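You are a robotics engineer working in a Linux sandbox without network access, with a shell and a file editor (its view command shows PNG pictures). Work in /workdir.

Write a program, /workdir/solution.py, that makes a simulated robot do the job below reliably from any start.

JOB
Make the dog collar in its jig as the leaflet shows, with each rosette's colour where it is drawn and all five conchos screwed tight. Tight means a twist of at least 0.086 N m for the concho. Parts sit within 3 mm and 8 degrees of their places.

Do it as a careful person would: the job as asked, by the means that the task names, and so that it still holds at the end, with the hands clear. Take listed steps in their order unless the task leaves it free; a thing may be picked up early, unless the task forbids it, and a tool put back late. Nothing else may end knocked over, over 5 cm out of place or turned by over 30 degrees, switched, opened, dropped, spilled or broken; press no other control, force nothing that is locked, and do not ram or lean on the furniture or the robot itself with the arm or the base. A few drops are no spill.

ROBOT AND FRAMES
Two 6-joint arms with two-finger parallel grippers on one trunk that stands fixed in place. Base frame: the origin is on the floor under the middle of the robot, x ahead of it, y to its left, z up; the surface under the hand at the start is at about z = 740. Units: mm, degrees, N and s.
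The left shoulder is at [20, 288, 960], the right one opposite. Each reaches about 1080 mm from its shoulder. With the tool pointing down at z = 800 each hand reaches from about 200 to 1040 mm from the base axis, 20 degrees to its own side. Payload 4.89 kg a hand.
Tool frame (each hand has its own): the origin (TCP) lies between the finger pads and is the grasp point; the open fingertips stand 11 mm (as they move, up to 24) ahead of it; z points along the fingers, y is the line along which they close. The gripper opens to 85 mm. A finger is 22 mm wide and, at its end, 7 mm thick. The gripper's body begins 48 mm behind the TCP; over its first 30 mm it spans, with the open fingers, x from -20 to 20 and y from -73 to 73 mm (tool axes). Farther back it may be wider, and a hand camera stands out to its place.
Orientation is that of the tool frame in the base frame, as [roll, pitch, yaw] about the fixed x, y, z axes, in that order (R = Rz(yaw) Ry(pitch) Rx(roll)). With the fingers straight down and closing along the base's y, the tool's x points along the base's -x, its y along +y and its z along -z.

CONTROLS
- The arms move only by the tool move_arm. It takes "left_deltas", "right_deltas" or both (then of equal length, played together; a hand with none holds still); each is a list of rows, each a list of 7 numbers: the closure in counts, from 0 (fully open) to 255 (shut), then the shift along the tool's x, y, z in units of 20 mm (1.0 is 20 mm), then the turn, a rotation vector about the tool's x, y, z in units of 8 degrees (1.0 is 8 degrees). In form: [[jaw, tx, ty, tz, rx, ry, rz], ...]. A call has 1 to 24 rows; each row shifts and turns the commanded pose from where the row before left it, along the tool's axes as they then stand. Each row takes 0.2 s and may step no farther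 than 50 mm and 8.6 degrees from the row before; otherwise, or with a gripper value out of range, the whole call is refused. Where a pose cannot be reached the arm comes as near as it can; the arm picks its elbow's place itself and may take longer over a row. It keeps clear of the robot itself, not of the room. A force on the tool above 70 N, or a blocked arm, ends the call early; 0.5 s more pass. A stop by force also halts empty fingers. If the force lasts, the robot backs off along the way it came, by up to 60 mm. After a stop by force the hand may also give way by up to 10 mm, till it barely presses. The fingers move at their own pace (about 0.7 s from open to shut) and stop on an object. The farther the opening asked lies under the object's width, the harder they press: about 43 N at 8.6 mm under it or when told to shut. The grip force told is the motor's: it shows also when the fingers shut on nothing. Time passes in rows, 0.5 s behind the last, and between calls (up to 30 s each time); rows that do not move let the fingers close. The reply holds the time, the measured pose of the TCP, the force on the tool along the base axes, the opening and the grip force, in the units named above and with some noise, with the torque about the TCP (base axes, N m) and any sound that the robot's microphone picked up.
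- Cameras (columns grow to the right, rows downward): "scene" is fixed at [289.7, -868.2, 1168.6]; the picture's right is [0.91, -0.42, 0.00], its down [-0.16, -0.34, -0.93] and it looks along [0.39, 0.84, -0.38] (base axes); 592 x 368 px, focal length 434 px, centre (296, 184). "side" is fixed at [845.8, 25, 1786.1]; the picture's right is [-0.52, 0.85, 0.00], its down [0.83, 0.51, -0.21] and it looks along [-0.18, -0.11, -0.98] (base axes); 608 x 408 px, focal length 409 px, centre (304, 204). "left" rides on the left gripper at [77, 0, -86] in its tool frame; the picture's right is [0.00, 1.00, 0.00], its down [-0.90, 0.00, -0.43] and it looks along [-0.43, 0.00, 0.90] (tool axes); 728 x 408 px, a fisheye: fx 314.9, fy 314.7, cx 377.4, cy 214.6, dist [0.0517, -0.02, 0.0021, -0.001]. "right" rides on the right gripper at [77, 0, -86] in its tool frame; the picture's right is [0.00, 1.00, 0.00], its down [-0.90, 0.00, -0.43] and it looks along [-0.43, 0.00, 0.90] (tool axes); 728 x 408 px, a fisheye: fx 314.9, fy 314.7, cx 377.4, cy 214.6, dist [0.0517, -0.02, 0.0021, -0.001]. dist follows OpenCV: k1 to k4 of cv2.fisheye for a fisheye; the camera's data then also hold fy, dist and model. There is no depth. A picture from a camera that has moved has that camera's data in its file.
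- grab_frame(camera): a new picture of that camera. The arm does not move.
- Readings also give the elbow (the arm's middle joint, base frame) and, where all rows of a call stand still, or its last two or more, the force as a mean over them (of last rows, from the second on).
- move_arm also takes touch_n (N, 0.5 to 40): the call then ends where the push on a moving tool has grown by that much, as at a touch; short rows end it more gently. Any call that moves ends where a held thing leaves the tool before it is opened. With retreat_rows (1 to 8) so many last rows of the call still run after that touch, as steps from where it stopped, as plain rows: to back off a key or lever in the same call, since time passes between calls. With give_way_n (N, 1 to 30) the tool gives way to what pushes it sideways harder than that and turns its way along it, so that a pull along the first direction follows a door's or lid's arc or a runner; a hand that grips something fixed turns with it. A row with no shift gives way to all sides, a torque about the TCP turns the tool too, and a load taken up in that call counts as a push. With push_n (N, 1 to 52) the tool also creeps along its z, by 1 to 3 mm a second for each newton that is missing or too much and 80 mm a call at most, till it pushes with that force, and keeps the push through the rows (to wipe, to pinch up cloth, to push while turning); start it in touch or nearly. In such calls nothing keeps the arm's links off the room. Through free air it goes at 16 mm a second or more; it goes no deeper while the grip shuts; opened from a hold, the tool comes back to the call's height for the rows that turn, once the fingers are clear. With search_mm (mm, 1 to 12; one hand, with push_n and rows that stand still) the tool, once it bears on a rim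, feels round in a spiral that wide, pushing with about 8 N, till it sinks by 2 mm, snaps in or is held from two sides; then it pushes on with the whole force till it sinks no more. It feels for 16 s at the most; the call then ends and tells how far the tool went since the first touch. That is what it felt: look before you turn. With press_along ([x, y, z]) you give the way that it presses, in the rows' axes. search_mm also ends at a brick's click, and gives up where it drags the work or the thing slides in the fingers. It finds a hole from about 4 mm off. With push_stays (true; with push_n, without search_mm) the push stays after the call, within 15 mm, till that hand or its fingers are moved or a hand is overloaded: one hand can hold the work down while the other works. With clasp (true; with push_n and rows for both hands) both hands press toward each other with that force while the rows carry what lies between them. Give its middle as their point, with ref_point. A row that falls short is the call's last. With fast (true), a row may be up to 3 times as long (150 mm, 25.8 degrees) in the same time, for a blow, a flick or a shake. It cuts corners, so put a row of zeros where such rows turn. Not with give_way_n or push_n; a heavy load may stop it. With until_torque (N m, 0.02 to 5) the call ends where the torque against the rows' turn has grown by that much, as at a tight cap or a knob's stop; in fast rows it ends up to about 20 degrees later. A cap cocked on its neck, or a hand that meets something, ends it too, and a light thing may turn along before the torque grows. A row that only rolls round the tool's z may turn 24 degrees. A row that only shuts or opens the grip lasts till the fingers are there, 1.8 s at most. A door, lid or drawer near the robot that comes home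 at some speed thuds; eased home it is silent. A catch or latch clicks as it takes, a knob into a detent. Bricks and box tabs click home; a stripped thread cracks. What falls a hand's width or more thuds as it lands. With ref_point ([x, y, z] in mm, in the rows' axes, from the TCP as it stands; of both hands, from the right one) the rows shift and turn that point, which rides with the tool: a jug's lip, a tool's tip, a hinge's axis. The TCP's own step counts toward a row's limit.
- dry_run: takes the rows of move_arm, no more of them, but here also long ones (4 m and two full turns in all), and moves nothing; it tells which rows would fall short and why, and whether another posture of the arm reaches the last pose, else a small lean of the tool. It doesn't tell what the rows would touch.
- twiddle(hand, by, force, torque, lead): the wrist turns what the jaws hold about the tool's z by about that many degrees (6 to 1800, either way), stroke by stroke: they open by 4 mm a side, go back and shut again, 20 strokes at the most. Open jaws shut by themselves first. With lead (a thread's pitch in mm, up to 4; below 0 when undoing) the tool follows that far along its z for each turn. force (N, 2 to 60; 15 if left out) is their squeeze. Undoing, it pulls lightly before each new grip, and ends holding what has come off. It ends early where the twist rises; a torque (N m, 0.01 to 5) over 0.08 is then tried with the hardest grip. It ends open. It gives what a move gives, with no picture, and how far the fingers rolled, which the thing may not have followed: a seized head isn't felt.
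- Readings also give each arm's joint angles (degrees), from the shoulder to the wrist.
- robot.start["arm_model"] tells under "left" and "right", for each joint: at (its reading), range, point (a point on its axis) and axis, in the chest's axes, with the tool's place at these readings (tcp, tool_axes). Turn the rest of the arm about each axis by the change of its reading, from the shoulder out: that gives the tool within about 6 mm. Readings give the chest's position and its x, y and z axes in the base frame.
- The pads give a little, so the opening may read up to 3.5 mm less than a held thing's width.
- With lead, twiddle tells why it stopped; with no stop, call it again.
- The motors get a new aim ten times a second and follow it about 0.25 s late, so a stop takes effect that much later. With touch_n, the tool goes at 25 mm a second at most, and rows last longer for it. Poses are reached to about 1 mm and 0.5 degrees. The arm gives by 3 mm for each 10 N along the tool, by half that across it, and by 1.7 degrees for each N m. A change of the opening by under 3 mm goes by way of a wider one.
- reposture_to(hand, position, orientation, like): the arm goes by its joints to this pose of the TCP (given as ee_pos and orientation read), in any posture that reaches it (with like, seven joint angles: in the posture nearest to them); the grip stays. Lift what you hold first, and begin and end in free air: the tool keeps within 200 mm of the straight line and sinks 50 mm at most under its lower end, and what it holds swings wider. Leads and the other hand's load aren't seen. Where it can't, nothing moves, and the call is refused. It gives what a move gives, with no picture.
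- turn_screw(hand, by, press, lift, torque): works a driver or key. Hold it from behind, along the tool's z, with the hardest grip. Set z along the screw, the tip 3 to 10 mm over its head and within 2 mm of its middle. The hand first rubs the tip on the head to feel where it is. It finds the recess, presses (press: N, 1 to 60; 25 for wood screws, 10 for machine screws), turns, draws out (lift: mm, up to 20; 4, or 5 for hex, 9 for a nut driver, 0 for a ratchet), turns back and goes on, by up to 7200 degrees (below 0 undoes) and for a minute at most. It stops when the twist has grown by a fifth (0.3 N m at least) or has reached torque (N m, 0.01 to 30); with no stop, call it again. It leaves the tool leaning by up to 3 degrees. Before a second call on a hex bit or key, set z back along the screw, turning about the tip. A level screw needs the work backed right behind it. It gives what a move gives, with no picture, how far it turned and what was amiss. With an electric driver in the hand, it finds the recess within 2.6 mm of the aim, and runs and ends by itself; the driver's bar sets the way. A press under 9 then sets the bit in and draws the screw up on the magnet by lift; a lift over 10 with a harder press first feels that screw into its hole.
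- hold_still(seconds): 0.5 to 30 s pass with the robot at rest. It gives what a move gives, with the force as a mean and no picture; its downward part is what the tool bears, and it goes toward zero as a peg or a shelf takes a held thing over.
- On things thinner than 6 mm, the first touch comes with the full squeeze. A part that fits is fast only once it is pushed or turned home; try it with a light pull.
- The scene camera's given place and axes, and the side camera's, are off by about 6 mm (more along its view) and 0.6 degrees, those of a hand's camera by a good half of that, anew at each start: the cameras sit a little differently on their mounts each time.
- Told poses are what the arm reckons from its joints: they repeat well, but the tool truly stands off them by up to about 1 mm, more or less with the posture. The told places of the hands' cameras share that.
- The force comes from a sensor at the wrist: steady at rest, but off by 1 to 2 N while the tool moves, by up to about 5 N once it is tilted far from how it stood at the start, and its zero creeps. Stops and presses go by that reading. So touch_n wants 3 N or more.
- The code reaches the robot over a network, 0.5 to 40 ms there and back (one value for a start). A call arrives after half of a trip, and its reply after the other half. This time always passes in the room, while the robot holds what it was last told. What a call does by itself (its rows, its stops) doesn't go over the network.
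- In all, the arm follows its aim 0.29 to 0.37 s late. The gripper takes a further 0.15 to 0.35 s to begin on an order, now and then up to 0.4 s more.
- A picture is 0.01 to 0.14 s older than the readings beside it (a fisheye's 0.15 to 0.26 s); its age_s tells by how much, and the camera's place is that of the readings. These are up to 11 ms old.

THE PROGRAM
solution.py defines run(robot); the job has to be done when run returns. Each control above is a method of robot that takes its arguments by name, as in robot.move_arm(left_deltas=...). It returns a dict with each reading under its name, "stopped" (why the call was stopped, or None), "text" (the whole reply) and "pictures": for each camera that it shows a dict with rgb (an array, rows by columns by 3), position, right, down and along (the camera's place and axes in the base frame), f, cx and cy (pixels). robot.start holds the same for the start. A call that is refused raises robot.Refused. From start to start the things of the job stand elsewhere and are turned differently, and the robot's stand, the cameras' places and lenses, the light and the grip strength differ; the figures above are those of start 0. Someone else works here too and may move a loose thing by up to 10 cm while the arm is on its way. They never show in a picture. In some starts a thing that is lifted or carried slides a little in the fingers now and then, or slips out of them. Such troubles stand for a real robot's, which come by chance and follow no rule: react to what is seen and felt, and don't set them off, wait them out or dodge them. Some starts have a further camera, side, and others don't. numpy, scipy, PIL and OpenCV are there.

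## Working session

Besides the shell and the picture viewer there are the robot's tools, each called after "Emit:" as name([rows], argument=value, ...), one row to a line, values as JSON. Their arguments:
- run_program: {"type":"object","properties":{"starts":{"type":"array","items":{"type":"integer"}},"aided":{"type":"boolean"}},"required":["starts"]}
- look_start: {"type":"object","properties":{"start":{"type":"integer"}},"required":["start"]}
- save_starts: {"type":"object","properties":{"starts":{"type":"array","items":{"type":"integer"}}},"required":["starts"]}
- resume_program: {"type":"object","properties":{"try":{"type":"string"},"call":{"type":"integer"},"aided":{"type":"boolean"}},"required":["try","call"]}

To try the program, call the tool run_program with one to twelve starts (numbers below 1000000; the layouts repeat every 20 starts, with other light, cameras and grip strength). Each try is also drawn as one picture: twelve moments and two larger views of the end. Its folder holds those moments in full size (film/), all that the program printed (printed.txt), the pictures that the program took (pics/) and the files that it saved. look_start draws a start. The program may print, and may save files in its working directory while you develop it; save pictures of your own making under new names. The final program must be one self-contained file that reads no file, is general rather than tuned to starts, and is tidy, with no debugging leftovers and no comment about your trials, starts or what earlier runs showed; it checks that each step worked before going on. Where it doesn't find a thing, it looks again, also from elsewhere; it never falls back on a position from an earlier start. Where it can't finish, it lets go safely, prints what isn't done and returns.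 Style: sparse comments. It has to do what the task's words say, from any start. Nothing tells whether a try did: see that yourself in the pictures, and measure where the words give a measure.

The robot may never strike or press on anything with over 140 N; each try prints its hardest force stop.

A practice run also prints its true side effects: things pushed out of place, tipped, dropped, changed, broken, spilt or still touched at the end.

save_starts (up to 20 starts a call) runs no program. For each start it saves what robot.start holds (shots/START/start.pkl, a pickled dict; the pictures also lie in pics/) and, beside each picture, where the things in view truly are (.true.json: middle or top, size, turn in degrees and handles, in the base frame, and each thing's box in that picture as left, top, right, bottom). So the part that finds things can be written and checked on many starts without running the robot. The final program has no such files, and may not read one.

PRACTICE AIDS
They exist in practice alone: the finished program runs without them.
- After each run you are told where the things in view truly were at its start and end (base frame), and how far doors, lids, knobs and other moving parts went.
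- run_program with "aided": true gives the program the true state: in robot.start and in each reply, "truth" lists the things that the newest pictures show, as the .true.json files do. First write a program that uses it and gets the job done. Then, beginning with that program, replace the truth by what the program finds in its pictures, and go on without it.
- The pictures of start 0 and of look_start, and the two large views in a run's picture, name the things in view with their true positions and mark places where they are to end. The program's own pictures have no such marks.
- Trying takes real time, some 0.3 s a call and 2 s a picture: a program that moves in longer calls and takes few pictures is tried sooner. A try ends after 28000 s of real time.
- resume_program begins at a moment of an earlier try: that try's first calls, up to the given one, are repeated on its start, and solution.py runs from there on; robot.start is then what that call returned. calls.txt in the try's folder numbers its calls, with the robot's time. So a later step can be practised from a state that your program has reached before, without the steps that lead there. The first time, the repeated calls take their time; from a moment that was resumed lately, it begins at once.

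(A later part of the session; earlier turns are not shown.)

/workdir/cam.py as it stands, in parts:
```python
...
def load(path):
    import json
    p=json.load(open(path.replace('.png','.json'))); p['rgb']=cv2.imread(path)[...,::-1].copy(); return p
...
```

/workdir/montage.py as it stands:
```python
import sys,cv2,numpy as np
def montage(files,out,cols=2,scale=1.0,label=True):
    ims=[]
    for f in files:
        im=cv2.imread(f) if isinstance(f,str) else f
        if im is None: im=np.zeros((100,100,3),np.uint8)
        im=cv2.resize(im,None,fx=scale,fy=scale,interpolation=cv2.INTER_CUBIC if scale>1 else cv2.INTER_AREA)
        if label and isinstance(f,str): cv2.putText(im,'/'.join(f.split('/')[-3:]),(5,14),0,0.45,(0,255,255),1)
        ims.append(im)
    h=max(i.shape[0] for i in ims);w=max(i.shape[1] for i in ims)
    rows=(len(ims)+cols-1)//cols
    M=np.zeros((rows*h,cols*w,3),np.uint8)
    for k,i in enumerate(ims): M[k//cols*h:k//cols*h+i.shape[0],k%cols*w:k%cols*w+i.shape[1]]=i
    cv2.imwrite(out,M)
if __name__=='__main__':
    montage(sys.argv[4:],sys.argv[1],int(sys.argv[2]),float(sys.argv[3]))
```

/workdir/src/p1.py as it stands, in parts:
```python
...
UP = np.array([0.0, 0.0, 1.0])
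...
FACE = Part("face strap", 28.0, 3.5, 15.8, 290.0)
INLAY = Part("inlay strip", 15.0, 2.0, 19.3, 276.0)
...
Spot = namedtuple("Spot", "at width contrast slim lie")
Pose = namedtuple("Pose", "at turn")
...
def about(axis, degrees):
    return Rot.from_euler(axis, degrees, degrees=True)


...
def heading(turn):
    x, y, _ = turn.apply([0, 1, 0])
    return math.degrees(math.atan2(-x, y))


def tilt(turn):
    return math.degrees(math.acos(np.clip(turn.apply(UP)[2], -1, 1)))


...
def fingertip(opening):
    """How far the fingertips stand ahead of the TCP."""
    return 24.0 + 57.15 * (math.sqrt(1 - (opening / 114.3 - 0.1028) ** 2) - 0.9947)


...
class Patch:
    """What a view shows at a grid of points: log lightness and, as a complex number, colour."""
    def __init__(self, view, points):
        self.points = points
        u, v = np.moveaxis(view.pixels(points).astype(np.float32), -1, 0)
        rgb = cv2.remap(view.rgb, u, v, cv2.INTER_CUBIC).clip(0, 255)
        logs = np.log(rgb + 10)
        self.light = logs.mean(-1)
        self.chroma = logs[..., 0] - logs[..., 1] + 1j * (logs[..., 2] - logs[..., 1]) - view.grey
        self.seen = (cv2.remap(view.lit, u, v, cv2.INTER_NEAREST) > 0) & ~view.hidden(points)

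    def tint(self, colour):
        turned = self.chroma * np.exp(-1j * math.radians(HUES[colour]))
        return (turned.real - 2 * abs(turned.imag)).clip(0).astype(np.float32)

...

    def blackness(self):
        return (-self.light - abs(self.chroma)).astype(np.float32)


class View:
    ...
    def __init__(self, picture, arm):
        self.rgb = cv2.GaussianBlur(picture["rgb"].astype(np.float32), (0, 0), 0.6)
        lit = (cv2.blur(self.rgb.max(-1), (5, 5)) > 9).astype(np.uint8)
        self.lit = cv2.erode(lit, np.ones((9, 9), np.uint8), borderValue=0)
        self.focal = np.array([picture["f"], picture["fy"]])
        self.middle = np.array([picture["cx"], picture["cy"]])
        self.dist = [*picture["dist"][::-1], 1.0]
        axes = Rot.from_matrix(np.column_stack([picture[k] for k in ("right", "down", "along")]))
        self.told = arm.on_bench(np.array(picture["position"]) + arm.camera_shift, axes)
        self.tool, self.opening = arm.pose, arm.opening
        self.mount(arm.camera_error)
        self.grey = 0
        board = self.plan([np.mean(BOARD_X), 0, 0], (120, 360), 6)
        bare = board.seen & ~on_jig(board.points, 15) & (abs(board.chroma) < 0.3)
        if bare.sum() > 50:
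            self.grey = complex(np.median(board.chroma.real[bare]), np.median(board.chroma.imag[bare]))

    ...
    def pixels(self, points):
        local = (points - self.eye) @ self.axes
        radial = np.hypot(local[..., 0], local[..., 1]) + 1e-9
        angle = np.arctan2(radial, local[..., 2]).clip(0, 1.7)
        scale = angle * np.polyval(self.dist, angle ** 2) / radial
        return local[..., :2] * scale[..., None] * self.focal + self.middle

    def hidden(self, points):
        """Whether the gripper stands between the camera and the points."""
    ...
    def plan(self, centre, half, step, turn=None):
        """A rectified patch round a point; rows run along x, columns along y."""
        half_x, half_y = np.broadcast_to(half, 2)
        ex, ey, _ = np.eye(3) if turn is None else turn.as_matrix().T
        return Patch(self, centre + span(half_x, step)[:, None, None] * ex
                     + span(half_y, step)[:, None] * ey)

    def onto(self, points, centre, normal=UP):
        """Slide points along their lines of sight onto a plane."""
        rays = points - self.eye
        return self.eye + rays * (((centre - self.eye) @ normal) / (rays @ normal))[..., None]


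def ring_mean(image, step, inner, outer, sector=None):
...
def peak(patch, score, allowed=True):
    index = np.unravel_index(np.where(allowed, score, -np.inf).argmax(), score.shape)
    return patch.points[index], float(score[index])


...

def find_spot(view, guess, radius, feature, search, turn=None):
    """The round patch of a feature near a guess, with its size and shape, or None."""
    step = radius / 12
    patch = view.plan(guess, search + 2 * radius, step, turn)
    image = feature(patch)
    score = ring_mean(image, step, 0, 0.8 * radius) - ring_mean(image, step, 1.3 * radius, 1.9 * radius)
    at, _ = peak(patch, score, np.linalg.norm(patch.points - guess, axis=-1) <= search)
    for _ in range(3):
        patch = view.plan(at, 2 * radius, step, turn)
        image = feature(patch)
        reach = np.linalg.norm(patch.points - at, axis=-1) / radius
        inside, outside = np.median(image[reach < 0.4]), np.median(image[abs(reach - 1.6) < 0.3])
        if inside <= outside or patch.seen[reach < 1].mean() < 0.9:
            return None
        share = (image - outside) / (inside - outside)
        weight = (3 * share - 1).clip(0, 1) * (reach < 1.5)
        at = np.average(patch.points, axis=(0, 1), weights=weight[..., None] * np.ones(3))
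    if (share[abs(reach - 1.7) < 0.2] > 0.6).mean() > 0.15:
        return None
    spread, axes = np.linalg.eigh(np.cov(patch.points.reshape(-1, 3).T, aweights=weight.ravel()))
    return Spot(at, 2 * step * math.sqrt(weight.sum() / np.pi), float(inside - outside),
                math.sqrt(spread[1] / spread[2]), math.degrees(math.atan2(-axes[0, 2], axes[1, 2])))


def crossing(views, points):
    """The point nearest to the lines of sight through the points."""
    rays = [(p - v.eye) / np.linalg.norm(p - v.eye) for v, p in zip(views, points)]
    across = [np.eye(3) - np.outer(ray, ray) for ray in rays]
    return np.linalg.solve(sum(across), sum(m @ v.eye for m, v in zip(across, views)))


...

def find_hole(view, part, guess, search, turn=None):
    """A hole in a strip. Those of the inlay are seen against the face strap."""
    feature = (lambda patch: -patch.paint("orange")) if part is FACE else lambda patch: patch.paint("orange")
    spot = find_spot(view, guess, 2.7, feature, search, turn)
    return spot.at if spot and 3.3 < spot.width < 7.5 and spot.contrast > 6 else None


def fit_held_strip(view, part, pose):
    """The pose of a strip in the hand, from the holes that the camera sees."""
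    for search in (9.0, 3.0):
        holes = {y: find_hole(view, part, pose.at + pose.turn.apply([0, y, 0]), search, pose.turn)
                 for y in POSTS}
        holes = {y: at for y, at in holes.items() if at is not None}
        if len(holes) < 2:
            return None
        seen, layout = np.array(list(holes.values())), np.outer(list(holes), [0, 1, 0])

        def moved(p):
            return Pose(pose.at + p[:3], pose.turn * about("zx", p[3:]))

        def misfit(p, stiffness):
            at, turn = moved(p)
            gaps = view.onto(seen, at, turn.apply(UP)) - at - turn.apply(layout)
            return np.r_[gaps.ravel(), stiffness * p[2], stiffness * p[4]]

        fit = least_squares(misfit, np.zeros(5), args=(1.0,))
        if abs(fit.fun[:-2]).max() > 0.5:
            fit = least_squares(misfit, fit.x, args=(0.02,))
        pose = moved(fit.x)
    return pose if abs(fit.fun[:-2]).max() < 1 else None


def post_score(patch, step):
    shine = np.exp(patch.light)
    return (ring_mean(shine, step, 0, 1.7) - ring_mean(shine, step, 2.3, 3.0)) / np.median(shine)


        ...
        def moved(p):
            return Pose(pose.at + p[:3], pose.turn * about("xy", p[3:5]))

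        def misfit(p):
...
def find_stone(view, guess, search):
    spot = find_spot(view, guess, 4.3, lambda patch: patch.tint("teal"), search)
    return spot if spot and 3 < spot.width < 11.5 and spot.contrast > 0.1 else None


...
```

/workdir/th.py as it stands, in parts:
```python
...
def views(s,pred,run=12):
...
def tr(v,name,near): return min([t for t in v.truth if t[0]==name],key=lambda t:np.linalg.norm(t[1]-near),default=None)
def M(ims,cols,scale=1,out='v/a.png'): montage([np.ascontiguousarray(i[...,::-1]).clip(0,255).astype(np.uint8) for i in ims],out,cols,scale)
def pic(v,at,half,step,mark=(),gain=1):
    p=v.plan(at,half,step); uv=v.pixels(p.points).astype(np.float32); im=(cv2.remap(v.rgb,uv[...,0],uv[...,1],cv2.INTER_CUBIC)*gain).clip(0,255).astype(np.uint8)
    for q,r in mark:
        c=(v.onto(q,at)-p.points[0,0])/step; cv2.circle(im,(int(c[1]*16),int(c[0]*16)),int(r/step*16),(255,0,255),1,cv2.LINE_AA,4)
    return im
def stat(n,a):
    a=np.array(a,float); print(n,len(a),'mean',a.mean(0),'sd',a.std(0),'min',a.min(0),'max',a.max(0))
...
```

View /workdir/v/a.png

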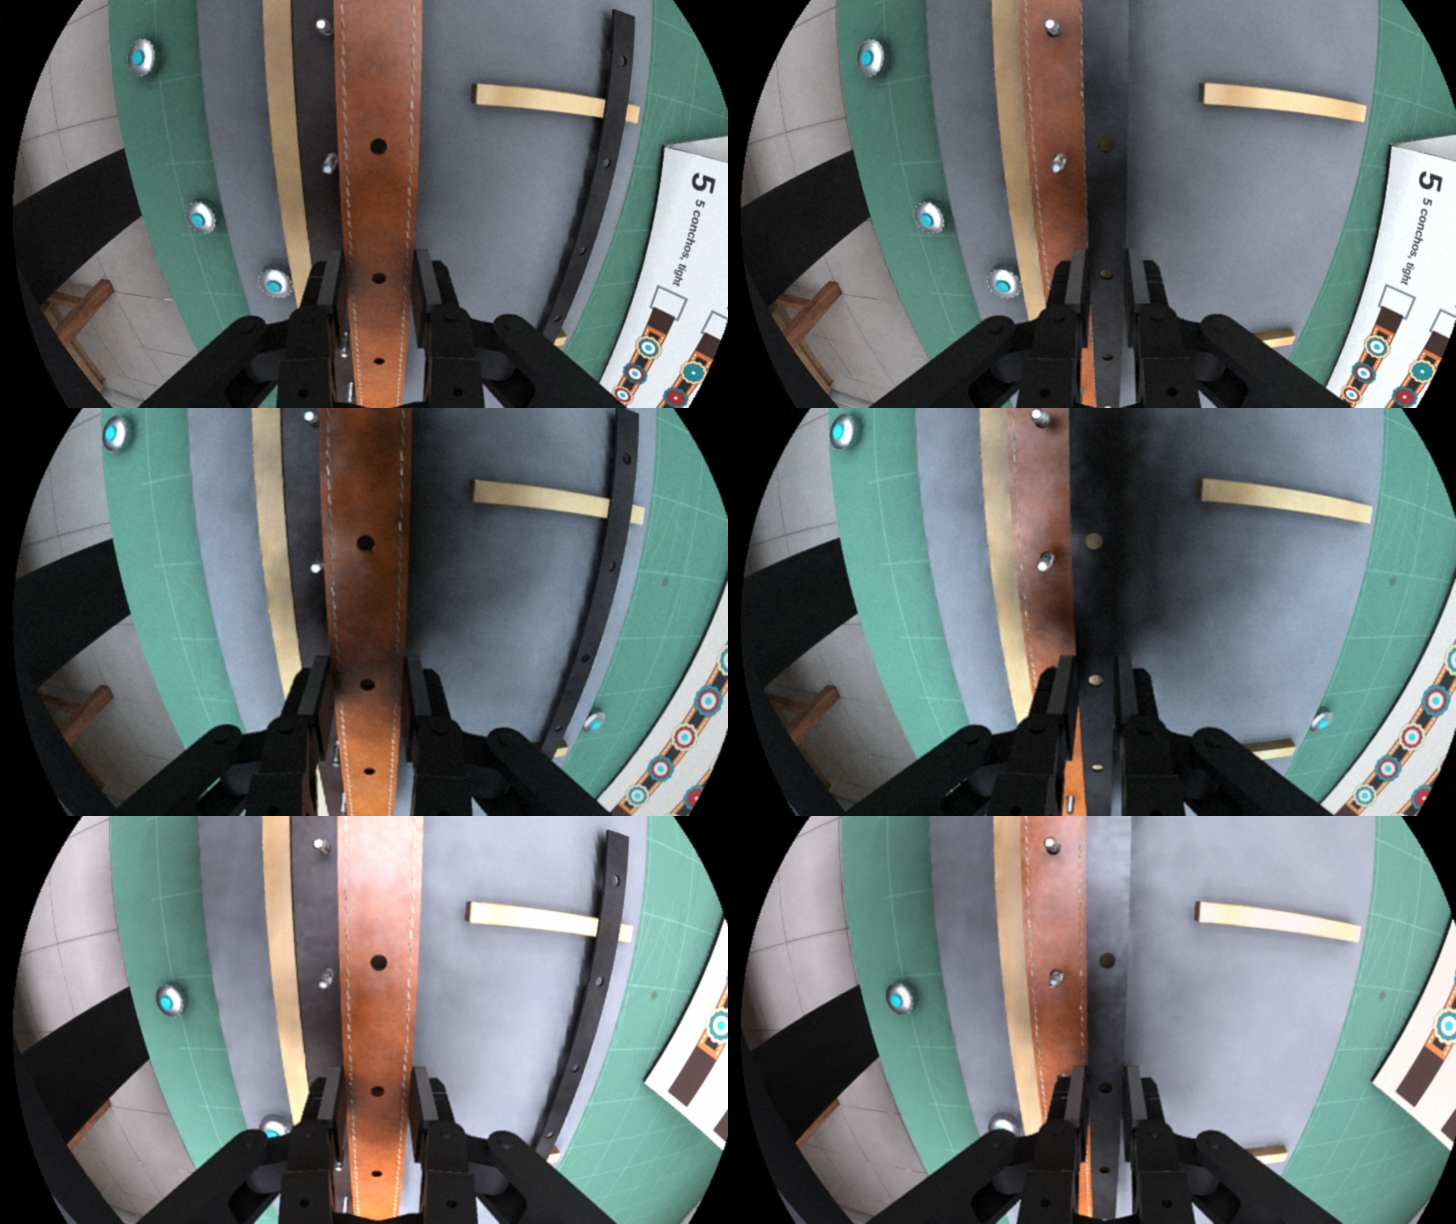

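```bash
cd /workdir && python3 - <<'E'
s=open('src/p1.py').read()
a=s.index('def find_spot('); b=s.index('def crossing(')
s=s[:a]+'''def find_spot(view, guess, radius, layers, search, turn=None):
    """The round patch near a guess that differs most from its surround, or None."""
    step = radius / 12
    patch = view.plan(guess, search + 2 * radius, step, turn)
    image = np.dstack(layers(patch))
    around, squares = (np.atleast_3d(ring_mean(a, step, 1.3 * radius, 1.8 * radius)) for a in (image, image ** 2))
    change = np.atleast_3d(ring_mean(image, step, 0, 0.8 * radius)) - around
    score = np.linalg.norm(change, axis=-1) - 1.5 * np.sqrt((squares - around ** 2).sum(-1).clip(0))
    at, _ = peak(patch, score, np.linalg.norm(patch.points - guess, axis=-1) <= search)
    for _ in range(3):
        patch = view.plan(at, 2 * radius, step, turn)
        image = np.dstack(layers(patch))
        reach = np.linalg.norm(patch.points - at, axis=-1) / radius
        outside = np.median(image[abs(reach - 1.55) < 0.25], axis=0)
        change = np.median(image[reach < 0.6], axis=0) - outside
        if not change.any() or patch.seen[reach < 1].mean() < 0.9:
            return None
        share = (image - outside) @ change / (change @ change)
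        weight = (3 * share - 1).clip(0, 1) * (reach < 1.5)
        at = np.tensordot(weight, patch.points, 2) / weight.sum()
    if (share[abs(reach - 1.65) < 0.2] > 0.6).mean() > 0.1:
        return None
    spread, axes = np.linalg.eigh(np.cov(patch.points.reshape(-1, 3).T, aweights=weight.ravel()))
    return Spot(at, 2 * step * math.sqrt(weight.sum() / np.pi), change,
                math.sqrt(spread[1] / spread[2]), math.degrees(math.atan2(-axes[0, 2], axes[1, 2])))


'''+s[b:]
a=s.index('def find_hole('); b=s.index('def fit_held_strip(')
s=s[:a]+'''def find_hole(view, guess, search, turn=None):
    spot = find_spot(view, guess, 2.8, Patch.layers, search, turn)
    clear = spot and 4.3 < spot.width < 7 and spot.slim > 0.7 and np.linalg.norm(spot.contrast) > 6
    return spot.at if clear else None


'''+s[b:]
s=s.replace('''def fit_held_strip(view, part, pose):''','''def fit_held_strip(view, pose):''').replace('find_hole(view, part, pose.at','find_hole(view, pose.at')
s=s.replace('''    def blackness(self):''','''    def layers(self):
        shine = np.exp(self.light)
        return [shine, shine * self.chroma.real, shine * self.chroma.imag]

    def blackness(self):''')
s=s.replace('''lambda patch: patch.tint("teal"), search)
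    return spot if spot and 3 < spot.width < 11.5 and spot.contrast > 0.1 else None''','''lambda patch: [patch.tint("teal")], search)
    return spot if spot and 3 < spot.width < 11.5 and spot.contrast[0] > 0.1 else None''')
open('src/p1.py','w').write(s)
E
cat > t3.py <<'E'
from th import *
import time,collections
R=collections.defaultdict(list); ims=[]
for s in S:
  for v in views(s,lambda t:t[0] in('gripped','side') and 'st' in t[1]):
    t=v.tag; part=FACE if 'face' in t[1] else INLAY
    g=v.tool.at+[0,0,-(fingertip(part.width)-2.5-part.thick)]
    T=tr(v,t[1],g); Q=about('z',heading(v.tool.turn)+90)
    f=fit_held_strip(v,Pose(g,Q))
    for y in(56,0,-56):
        h=g+[0,y,0]; sp=find_spot(v,h,2.8,Patch.layers,5,Q)
        if part is INLAY: ims.append(pic(v,h,8,.15,[(sp.at,3.6)] if sp else [],gain=2.5))
        if sp: R[t,y].append([sp.width,sp.slim,np.linalg.norm(sp.contrast),*(sp.at-(f.at if f else g)-[0,y,0])[:2]])
    if not f: print(s,t,'fail'); continue
    R[t].append([*(f.at-g),heading(f.turn),tilt(f.turn),*((f.at-T[1]) if T else [np.nan]*3)])
for k,a in R.items(): stat(k,a)
M(ims,12)
E
python3 t3.py
```

```text
1 ('gripped', 'inlay strip') fail
3 ('gripped', 'face strap') fail
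3 ('gripped', 'inlay strip') fail
3 ('side', 'inlay strip') fail
4 ('gripped', 'face strap') fail
4 ('gripped', 'inlay strip') fail
6 ('gripped', 'inlay strip') fail
7 ('gripped', 'inlay strip') fail
8 ('gripped', 'inlay strip') fail
11 ('gripped', 'inlay strip') fail
12 ('gripped', 'inlay strip') fail
13 ('gripped', 'inlay strip') fail
15 ('gripped', 'inlay strip') fail
16 ('gripped', 'inlay strip') fail
18 ('gripped', 'inlay strip') fail
(('gripped', 'face strap'), 56) 8 mean [ 5.68  0.98 91.2   0.06 -0.09] sd [ 0.11  0.01 19.53  0.11  0.05] min [ 5.5   0.97 63.96 -0.14 -0.18] max [  5.84   1.   125.91   0.23  -0.02]
(('gripped', 'face strap'), -56) 12 mean [  5.26   0.98 139.21  -0.07   0.57] sd [ 0.16  0.01 19.57  0.12  0.31] min [  4.97   0.96 105.49  -0.23   0.01] max [  5.48   1.   179.39   0.14   1.01]
('gripped', 'face strap') 10 mean [-0.01 -0.09 -0.18 -0.04  0.24  0.15  0.14  1.06] sd [0.16 0.94 0.1  0.12 0.1  0.27 0.27 0.25] min [-0.22 -1.42 -0.38 -0.23  0.06 -0.33 -0.24  0.58] max [ 0.29  2.01 -0.05  0.15  0.36  0.5   0.56  1.4 ]
(('side', 'face strap'), 56) 12 mean [ 5.62  0.97 94.64  0.05 -0.11] sd [ 0.12  0.02 28.17  0.14  0.05] min [ 5.43  0.93 55.38 -0.24 -0.18] max [  5.77   0.99 162.4    0.25  -0.  ]
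(('side', 'face strap'), 0) 12 mean [ 5.59  0.97 69.61  0.    0.27] sd [ 0.12  0.02 15.15  0.04  0.12] min [ 5.36  0.94 50.13 -0.07  0.01] max [  5.79   0.99 106.27   0.08   0.4 ]
(('side', 'face strap'), -56) 12 mean [  5.24   0.97 144.47  -0.06   0.63] sd [ 0.15  0.02 16.08  0.11  0.29] min [  4.91   0.93 117.94  -0.21  -0.09] max [  5.44   1.   171.12   0.19   0.98]
('side', 'face strap') 12 mean [-0.03  0.03 -0.23 -0.06  0.25  0.11  0.13  1.26] sd [0.09 0.99 0.11 0.13 0.1  0.37 0.35 0.38] min [-0.14 -1.6  -0.36 -0.24  0.04 -0.61 -0.88  0.63] max [0.15 2.17 0.01 0.22 0.39 0.65 0.58 1.81]
(('gripped', 'inlay strip'), 56) 4 mean [ 5.82  0.87 20.    0.18 -0.47] sd [0.14 0.04 1.84 0.36 1.31] min [ 5.64  0.83 18.61 -0.28 -1.68] max [ 5.98  0.93 23.17  0.67  1.51]
(('side', 'inlay strip'), 56) 11 mean [ 5.65  0.91 41.94 -0.03 -0.09] sd [ 0.46  0.06 24.04  0.35  0.44] min [ 4.32  0.78 17.32 -0.83 -0.36] max [ 6.13  0.99 97.55  0.56  1.25]
(('side', 'inlay strip'), 0) 12 mean [ 5.17  0.9  42.27 -0.05  0.83] sd [ 0.51  0.05 27.01  0.28  0.82] min [ 4.49  0.82 12.39 -0.76 -0.11] max [  5.84   0.98 104.59   0.44   2.71]
(('side', 'inlay strip'), -56) 12 mean [ 4.81  0.78 52.31  0.08  0.76] sd [ 0.59  0.15 25.59  0.3   1.11] min [ 3.65  0.51 26.76 -0.54 -1.72] max [  5.58   0.98 130.8    0.57   2.15]
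('side', 'inlay strip') 11 mean [-0.07 -0.1  -0.65  0.02  0.42  0.01 -0.02  0.23] sd [0.29 1.04 0.97 0.31 0.54 0.33 0.37 0.91] min [-0.67 -2.39 -3.7  -0.57  0.01 -0.75 -0.94 -2.34] max [0.24 2.07 0.06 0.62 2.05 0.48 0.5  1.  ]
(('gripped', 'inlay strip'), -56) 5 mean [ 5.16  0.98 55.85  0.01  0.53] sd [ 0.16  0.01 13.74  0.17  0.93] min [ 4.98  0.97 38.92 -0.18 -0.65] max [ 5.4   0.99 72.11  0.32  2.2 ]
(('gripped', 'face strap'), 0) 4 mean [ 5.55  0.95 86.68 -0.01  0.2 ] sd [ 0.06  0.   10.77  0.01  0.2 ] min [ 5.48  0.95 76.89 -0.04  0.01] max [  5.64   0.96 103.99   0.     0.47]
```

View /workdir/v/a.png

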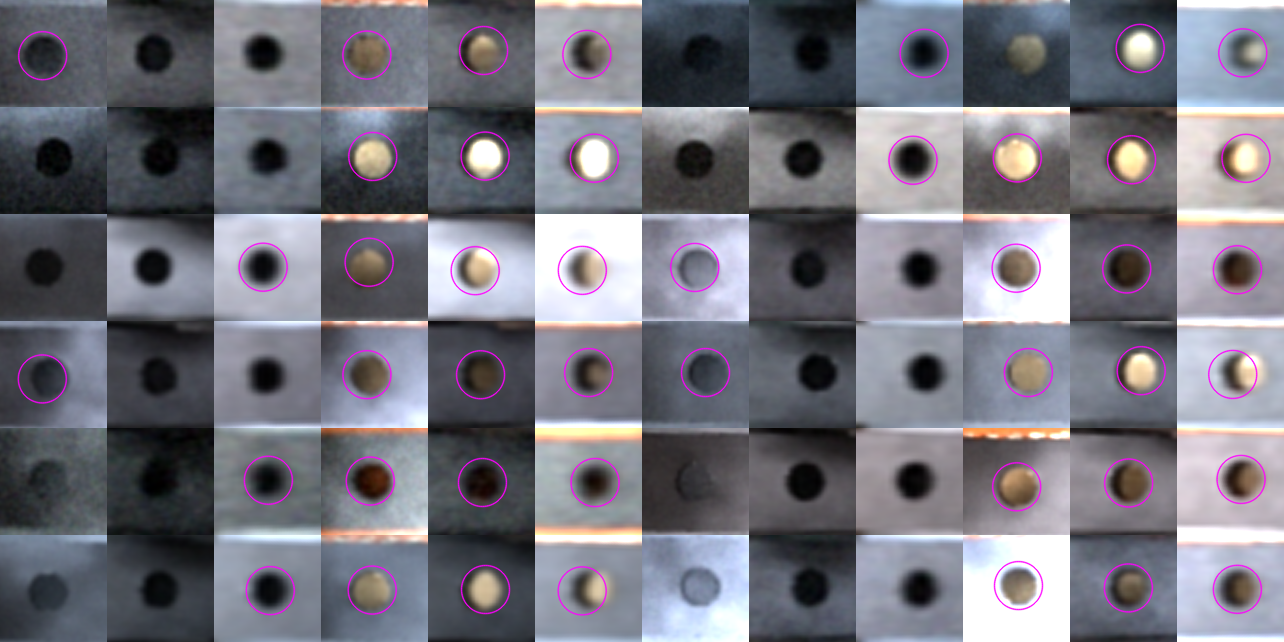

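```bash
cd /workdir && cat > t4.py <<'E'
import pickle,numpy as np,cv2
for s in range(20):
    st=pickle.load(open(f'shots/{s}/start.pkl','rb')); o=[]
    for side in('left','right'):
        p=st['pictures'][side]; im=cv2.blur(p['rgb'].max(-1).astype(np.float32),(3,3))
        v,u=np.mgrid[:im.shape[0],:im.shape[1]]; r=np.hypot(u-p['cx'],v-p['cy']).astype(int); r2=np.hypot(u-364,v-204).astype(int)
        m=np.array([np.percentile(im[r==k],90) for k in range(330,400)]); m2=np.array([np.percentile(im[r2==k],90) for k in range(330,400)])
        o+=[im.shape,round(p['f']),round(p['cx']),round(p['cy']),330+np.argmax(m<20),330+np.argmax(m2<20)]
    print(s,o)
E
python3 t4.py | sed 's/np.int64//g'
```

```text
0 [(408, 728), 315, 377, 215, (367), (383), (408, 728), 315, 377, 215, (367), (383)]
1 [(408, 728), 315, 377, 215, (367), (383), (408, 728), 315, 377, 215, (367), (383)]
2 [(408, 728), 315, 377, 215, (367), (384), (408, 728), 315, 377, 215, (367), (384)]
3 [(408, 728), 315, 377, 215, (368), (384), (408, 728), 315, 377, 215, (367), (384)]
4 [(408, 728), 315, 377, 215, (367), (383), (408, 728), 315, 377, 215, (368), (384)]
5 [(408, 728), 315, 377, 215, (367), (383), (408, 728), 315, 377, 215, (367), (384)]
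6 [(408, 728), 315, 377, 215, (367), (383), (408, 728), 315, 377, 215, (367), (383)]
7 [(408, 728), 315, 377, 215, (368), (384), (408, 728), 315, 377, 215, (367), (384)]
8 [(408, 728), 315, 377, 215, (367), (383), (408, 728), 315, 377, 215, (367), (383)]
9 [(408, 728), 315, 377, 215, (367), (384), (408, 728), 315, 377, 215, (368), (384)]
10 [(408, 728), 315, 377, 215, (367), (384), (408, 728), 315, 377, 215, (368), (384)]
11 [(408, 728), 315, 377, 215, (367), (383), (408, 728), 315, 377, 215, (368), (384)]
12 [(408, 728), 315, 377, 215, (367), (383), (408, 728), 315, 377, 215, (367), (384)]
13 [(408, 728), 315, 377, 215, (368), (384), (408, 728), 315, 377, 215, (367), (383)]
14 [(408, 728), 315, 377, 215, (367), (383), (408, 728), 315, 377, 215, (368), (384)]
15 [(408, 728), 315, 377, 215, (367), (383), (408, 728), 315, 377, 215, (367), (383)]
16 [(408, 728), 315, 377, 215, (367), (384), (408, 728), 315, 377, 215, (368), (384)]
17 [(408, 728), 315, 377, 215, (367), (383), (408, 728), 315, 377, 215, (367), (383)]
18 [(408, 728), 315, 377, 215, (367), (384), (408, 728), 315, 377, 215, (367), (383)]
19 [(408, 728), 315, 377, 215, (367), (384), (408, 728), 315, 377, 215, (368), (384)]
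```

```bash
cd /workdir && python3 - <<'E'
s=open('src/p1.py').read()
s=s.replace('''        lit = (cv2.blur(self.rgb.max(-1), (5, 5)) > 9).astype(np.uint8)
        self.lit = cv2.erode(lit, np.ones((9, 9), np.uint8), borderValue=0)
''','')
s=s.replace('''        u, v = np.moveaxis(view.pixels(points).astype(np.float32), -1, 0)
        rgb = cv2.remap(view.rgb, u, v, cv2.INTER_CUBIC).clip(0, 255)''','''        pixels = view.pixels(points).astype(np.float32)
        rgb = cv2.remap(view.rgb, pixels, None, cv2.INTER_CUBIC).clip(0, 255)''')
s=s.replace('''        self.seen = (cv2.remap(view.lit, u, v, cv2.INTER_NEAREST) > 0) & ~view.hidden(points)''','''        framed = ((pixels > 2) & (pixels < np.array(view.rgb.shape[1::-1]) - 3)).all(-1)
        lit = np.linalg.norm((pixels - view.middle) / view.focal, axis=-1) < 1.13
        self.seen = framed & lit & ~view.hidden(points)''')
s=s.replace("spot.slim > 0.7 and","spot.slim > 0.6 and").replace("4.3 < spot.width < 7 ","4 < spot.width < 7 ")
a=s.index('        def misfit(p, stiffness):'); b=s.index('def post_score(')
s=s[:a]+'''        def misfit(p, stiffness):
            at, turn = moved(p)
            gaps = view.onto(seen, at, turn.apply(UP)) - at - turn.apply(layout)
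            return np.r_[(gaps * trust).ravel(), stiffness * p[2], stiffness * p[4]]

        fit = least_squares(misfit, np.zeros(5), args=(3.0,))
        if abs(fit.fun[:-2]).max() > 0.7:
            fit = least_squares(misfit, fit.x, args=(0.02,))
        pose = moved(fit.x)
    return pose if abs(fit.fun[:-2]).max() < 1 else None


'''+s[b:]
s=s.replace('''np.outer(list(holes), [0, 1, 0])
''','''np.outer(list(holes), [0, 1, 0])
        trust = ((seen - view.eye)[:, 2] ** 2 / ((seen - view.eye) ** 2).sum(1))[:, None]
''')
open('src/p1.py','w').write(s)
E
python3 t3.py
```

```text
13 ('gripped', 'inlay strip') fail
18 ('gripped', 'inlay strip') fail
(('gripped', 'face strap'), 56) 12 mean [ 5.6   0.98 89.96  0.05 -0.17] sd [ 0.14  0.01 20.46  0.13  0.07] min [ 5.37  0.97 63.96 -0.18 -0.26] max [  5.84   1.   125.91   0.25  -0.02]
(('gripped', 'face strap'), 0) 12 mean [ 5.5   0.97 71.68  0.    0.25] sd [ 0.1   0.01 15.39  0.03  0.09] min [ 5.3   0.95 45.01 -0.03  0.03] max [  5.64   0.99 103.97   0.07   0.39]
(('gripped', 'face strap'), -56) 12 mean [  5.26   0.98 139.19  -0.05   0.51] sd [ 0.16  0.01 19.57  0.11  0.24] min [  4.97   0.96 105.49  -0.19   0.05] max [  5.48   1.   179.38   0.15   0.93]
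('gripped', 'face strap') 12 mean [-0.03 -0.01 -0.03 -0.05  0.03  0.16  0.17  1.18] sd [0.16 0.92 0.01 0.13 0.01 0.31 0.19 0.29] min [-0.22 -1.38 -0.04 -0.25  0.   -0.34 -0.19  0.6 ] max [ 0.3   2.12 -0.    0.18  0.04  0.56  0.43  1.51]
(('side', 'face strap'), 56) 12 mean [ 5.62  0.97 94.64  0.05 -0.17] sd [ 0.12  0.02 28.17  0.15  0.08] min [ 5.43  0.93 55.38 -0.25 -0.26] max [  5.77   0.99 162.4    0.26   0.  ]
(('side', 'face strap'), 0) 12 mean [ 5.59  0.97 69.61  0.    0.22] sd [ 0.12  0.02 15.15  0.03  0.1 ] min [ 5.36  0.94 50.13 -0.06  0.02] max [  5.79   0.99 106.27   0.07   0.33]
(('side', 'face strap'), -56) 12 mean [  5.24   0.97 144.47  -0.06   0.58] sd [ 0.15  0.02 16.08  0.11  0.27] min [  4.91   0.93 117.94  -0.21  -0.08] max [  5.44   1.   171.12   0.18   0.9 ]
('side', 'face strap') 12 mean [-0.03  0.09 -0.03 -0.06  0.03  0.11  0.18  1.47] sd [0.09 1.   0.01 0.14 0.01 0.37 0.35 0.42] min [-0.14 -1.61 -0.04 -0.25  0.   -0.61 -0.85  0.69] max [0.15 2.24 0.   0.25 0.04 0.65 0.64 2.02]
(('gripped', 'inlay strip'), 56) 8 mean [ 5.75  0.89 18.43  0.16 -0.24] sd [0.13 0.06 3.98 0.16 0.14] min [ 5.58  0.81  8.75 -0.17 -0.52] max [ 5.98  0.98 23.17  0.41 -0.01]
(('gripped', 'inlay strip'), 0) 7 mean [ 5.73  0.87 33.45 -0.12  0.3 ] sd [ 0.12  0.06 12.48  0.09  0.31] min [ 5.48  0.78 20.71 -0.26 -0.11] max [ 5.87  0.96 57.34 -0.    0.85]
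(('gripped', 'inlay strip'), -56) 12 mean [ 5.28  0.97 54.36  0.03  0.73] sd [0.16 0.01 9.62 0.15 0.5 ] min [ 4.98  0.95 38.92 -0.2   0.07] max [ 5.52  0.99 72.11  0.31  1.6 ]
('gripped', 'inlay strip') 10 mean [-0.03  0.   -0.03 -0.08  0.03  0.05  0.19  0.81] sd [0.18 0.97 0.02 0.19 0.02 0.25 0.39 0.18] min [-0.37 -1.31 -0.07 -0.37  0.   -0.35 -0.52  0.48] max [ 0.25  1.84 -0.    0.32  0.07  0.43  0.85  1.13]
(('side', 'inlay strip'), 56) 11 mean [ 5.65  0.91 41.94 -0.04 -0.29] sd [ 0.46  0.06 24.04  0.38  0.13] min [ 4.32  0.78 17.32 -0.91 -0.48] max [ 6.13  0.99 97.55  0.57  0.05]
(('side', 'inlay strip'), 0) 12 mean [ 5.17  0.9  42.27  0.01  0.46] sd [ 0.51  0.05 27.01  0.15  0.28] min [ 4.49  0.82 12.39 -0.35 -0.1 ] max [  5.84   0.98 104.59   0.35   0.97]
(('side', 'inlay strip'), -56) 12 mean [ 4.81  0.78 52.31  0.14  0.38] sd [ 0.59  0.15 25.59  0.32  0.97] min [ 3.65  0.51 26.76 -0.54 -1.71] max [  5.58   0.98 130.8    0.67   1.86]
('side', 'inlay strip') 12 mean [-0.12  0.29 -0.03  0.09  0.03 -0.01  0.27  0.86] sd [0.32 0.97 0.02 0.39 0.02 0.32 0.41 0.44] min [-0.76 -0.85 -0.06 -0.58  0.   -0.64 -0.19  0.21] max [0.24 2.36 0.01 0.85 0.06 0.49 1.26 1.4 ]
```

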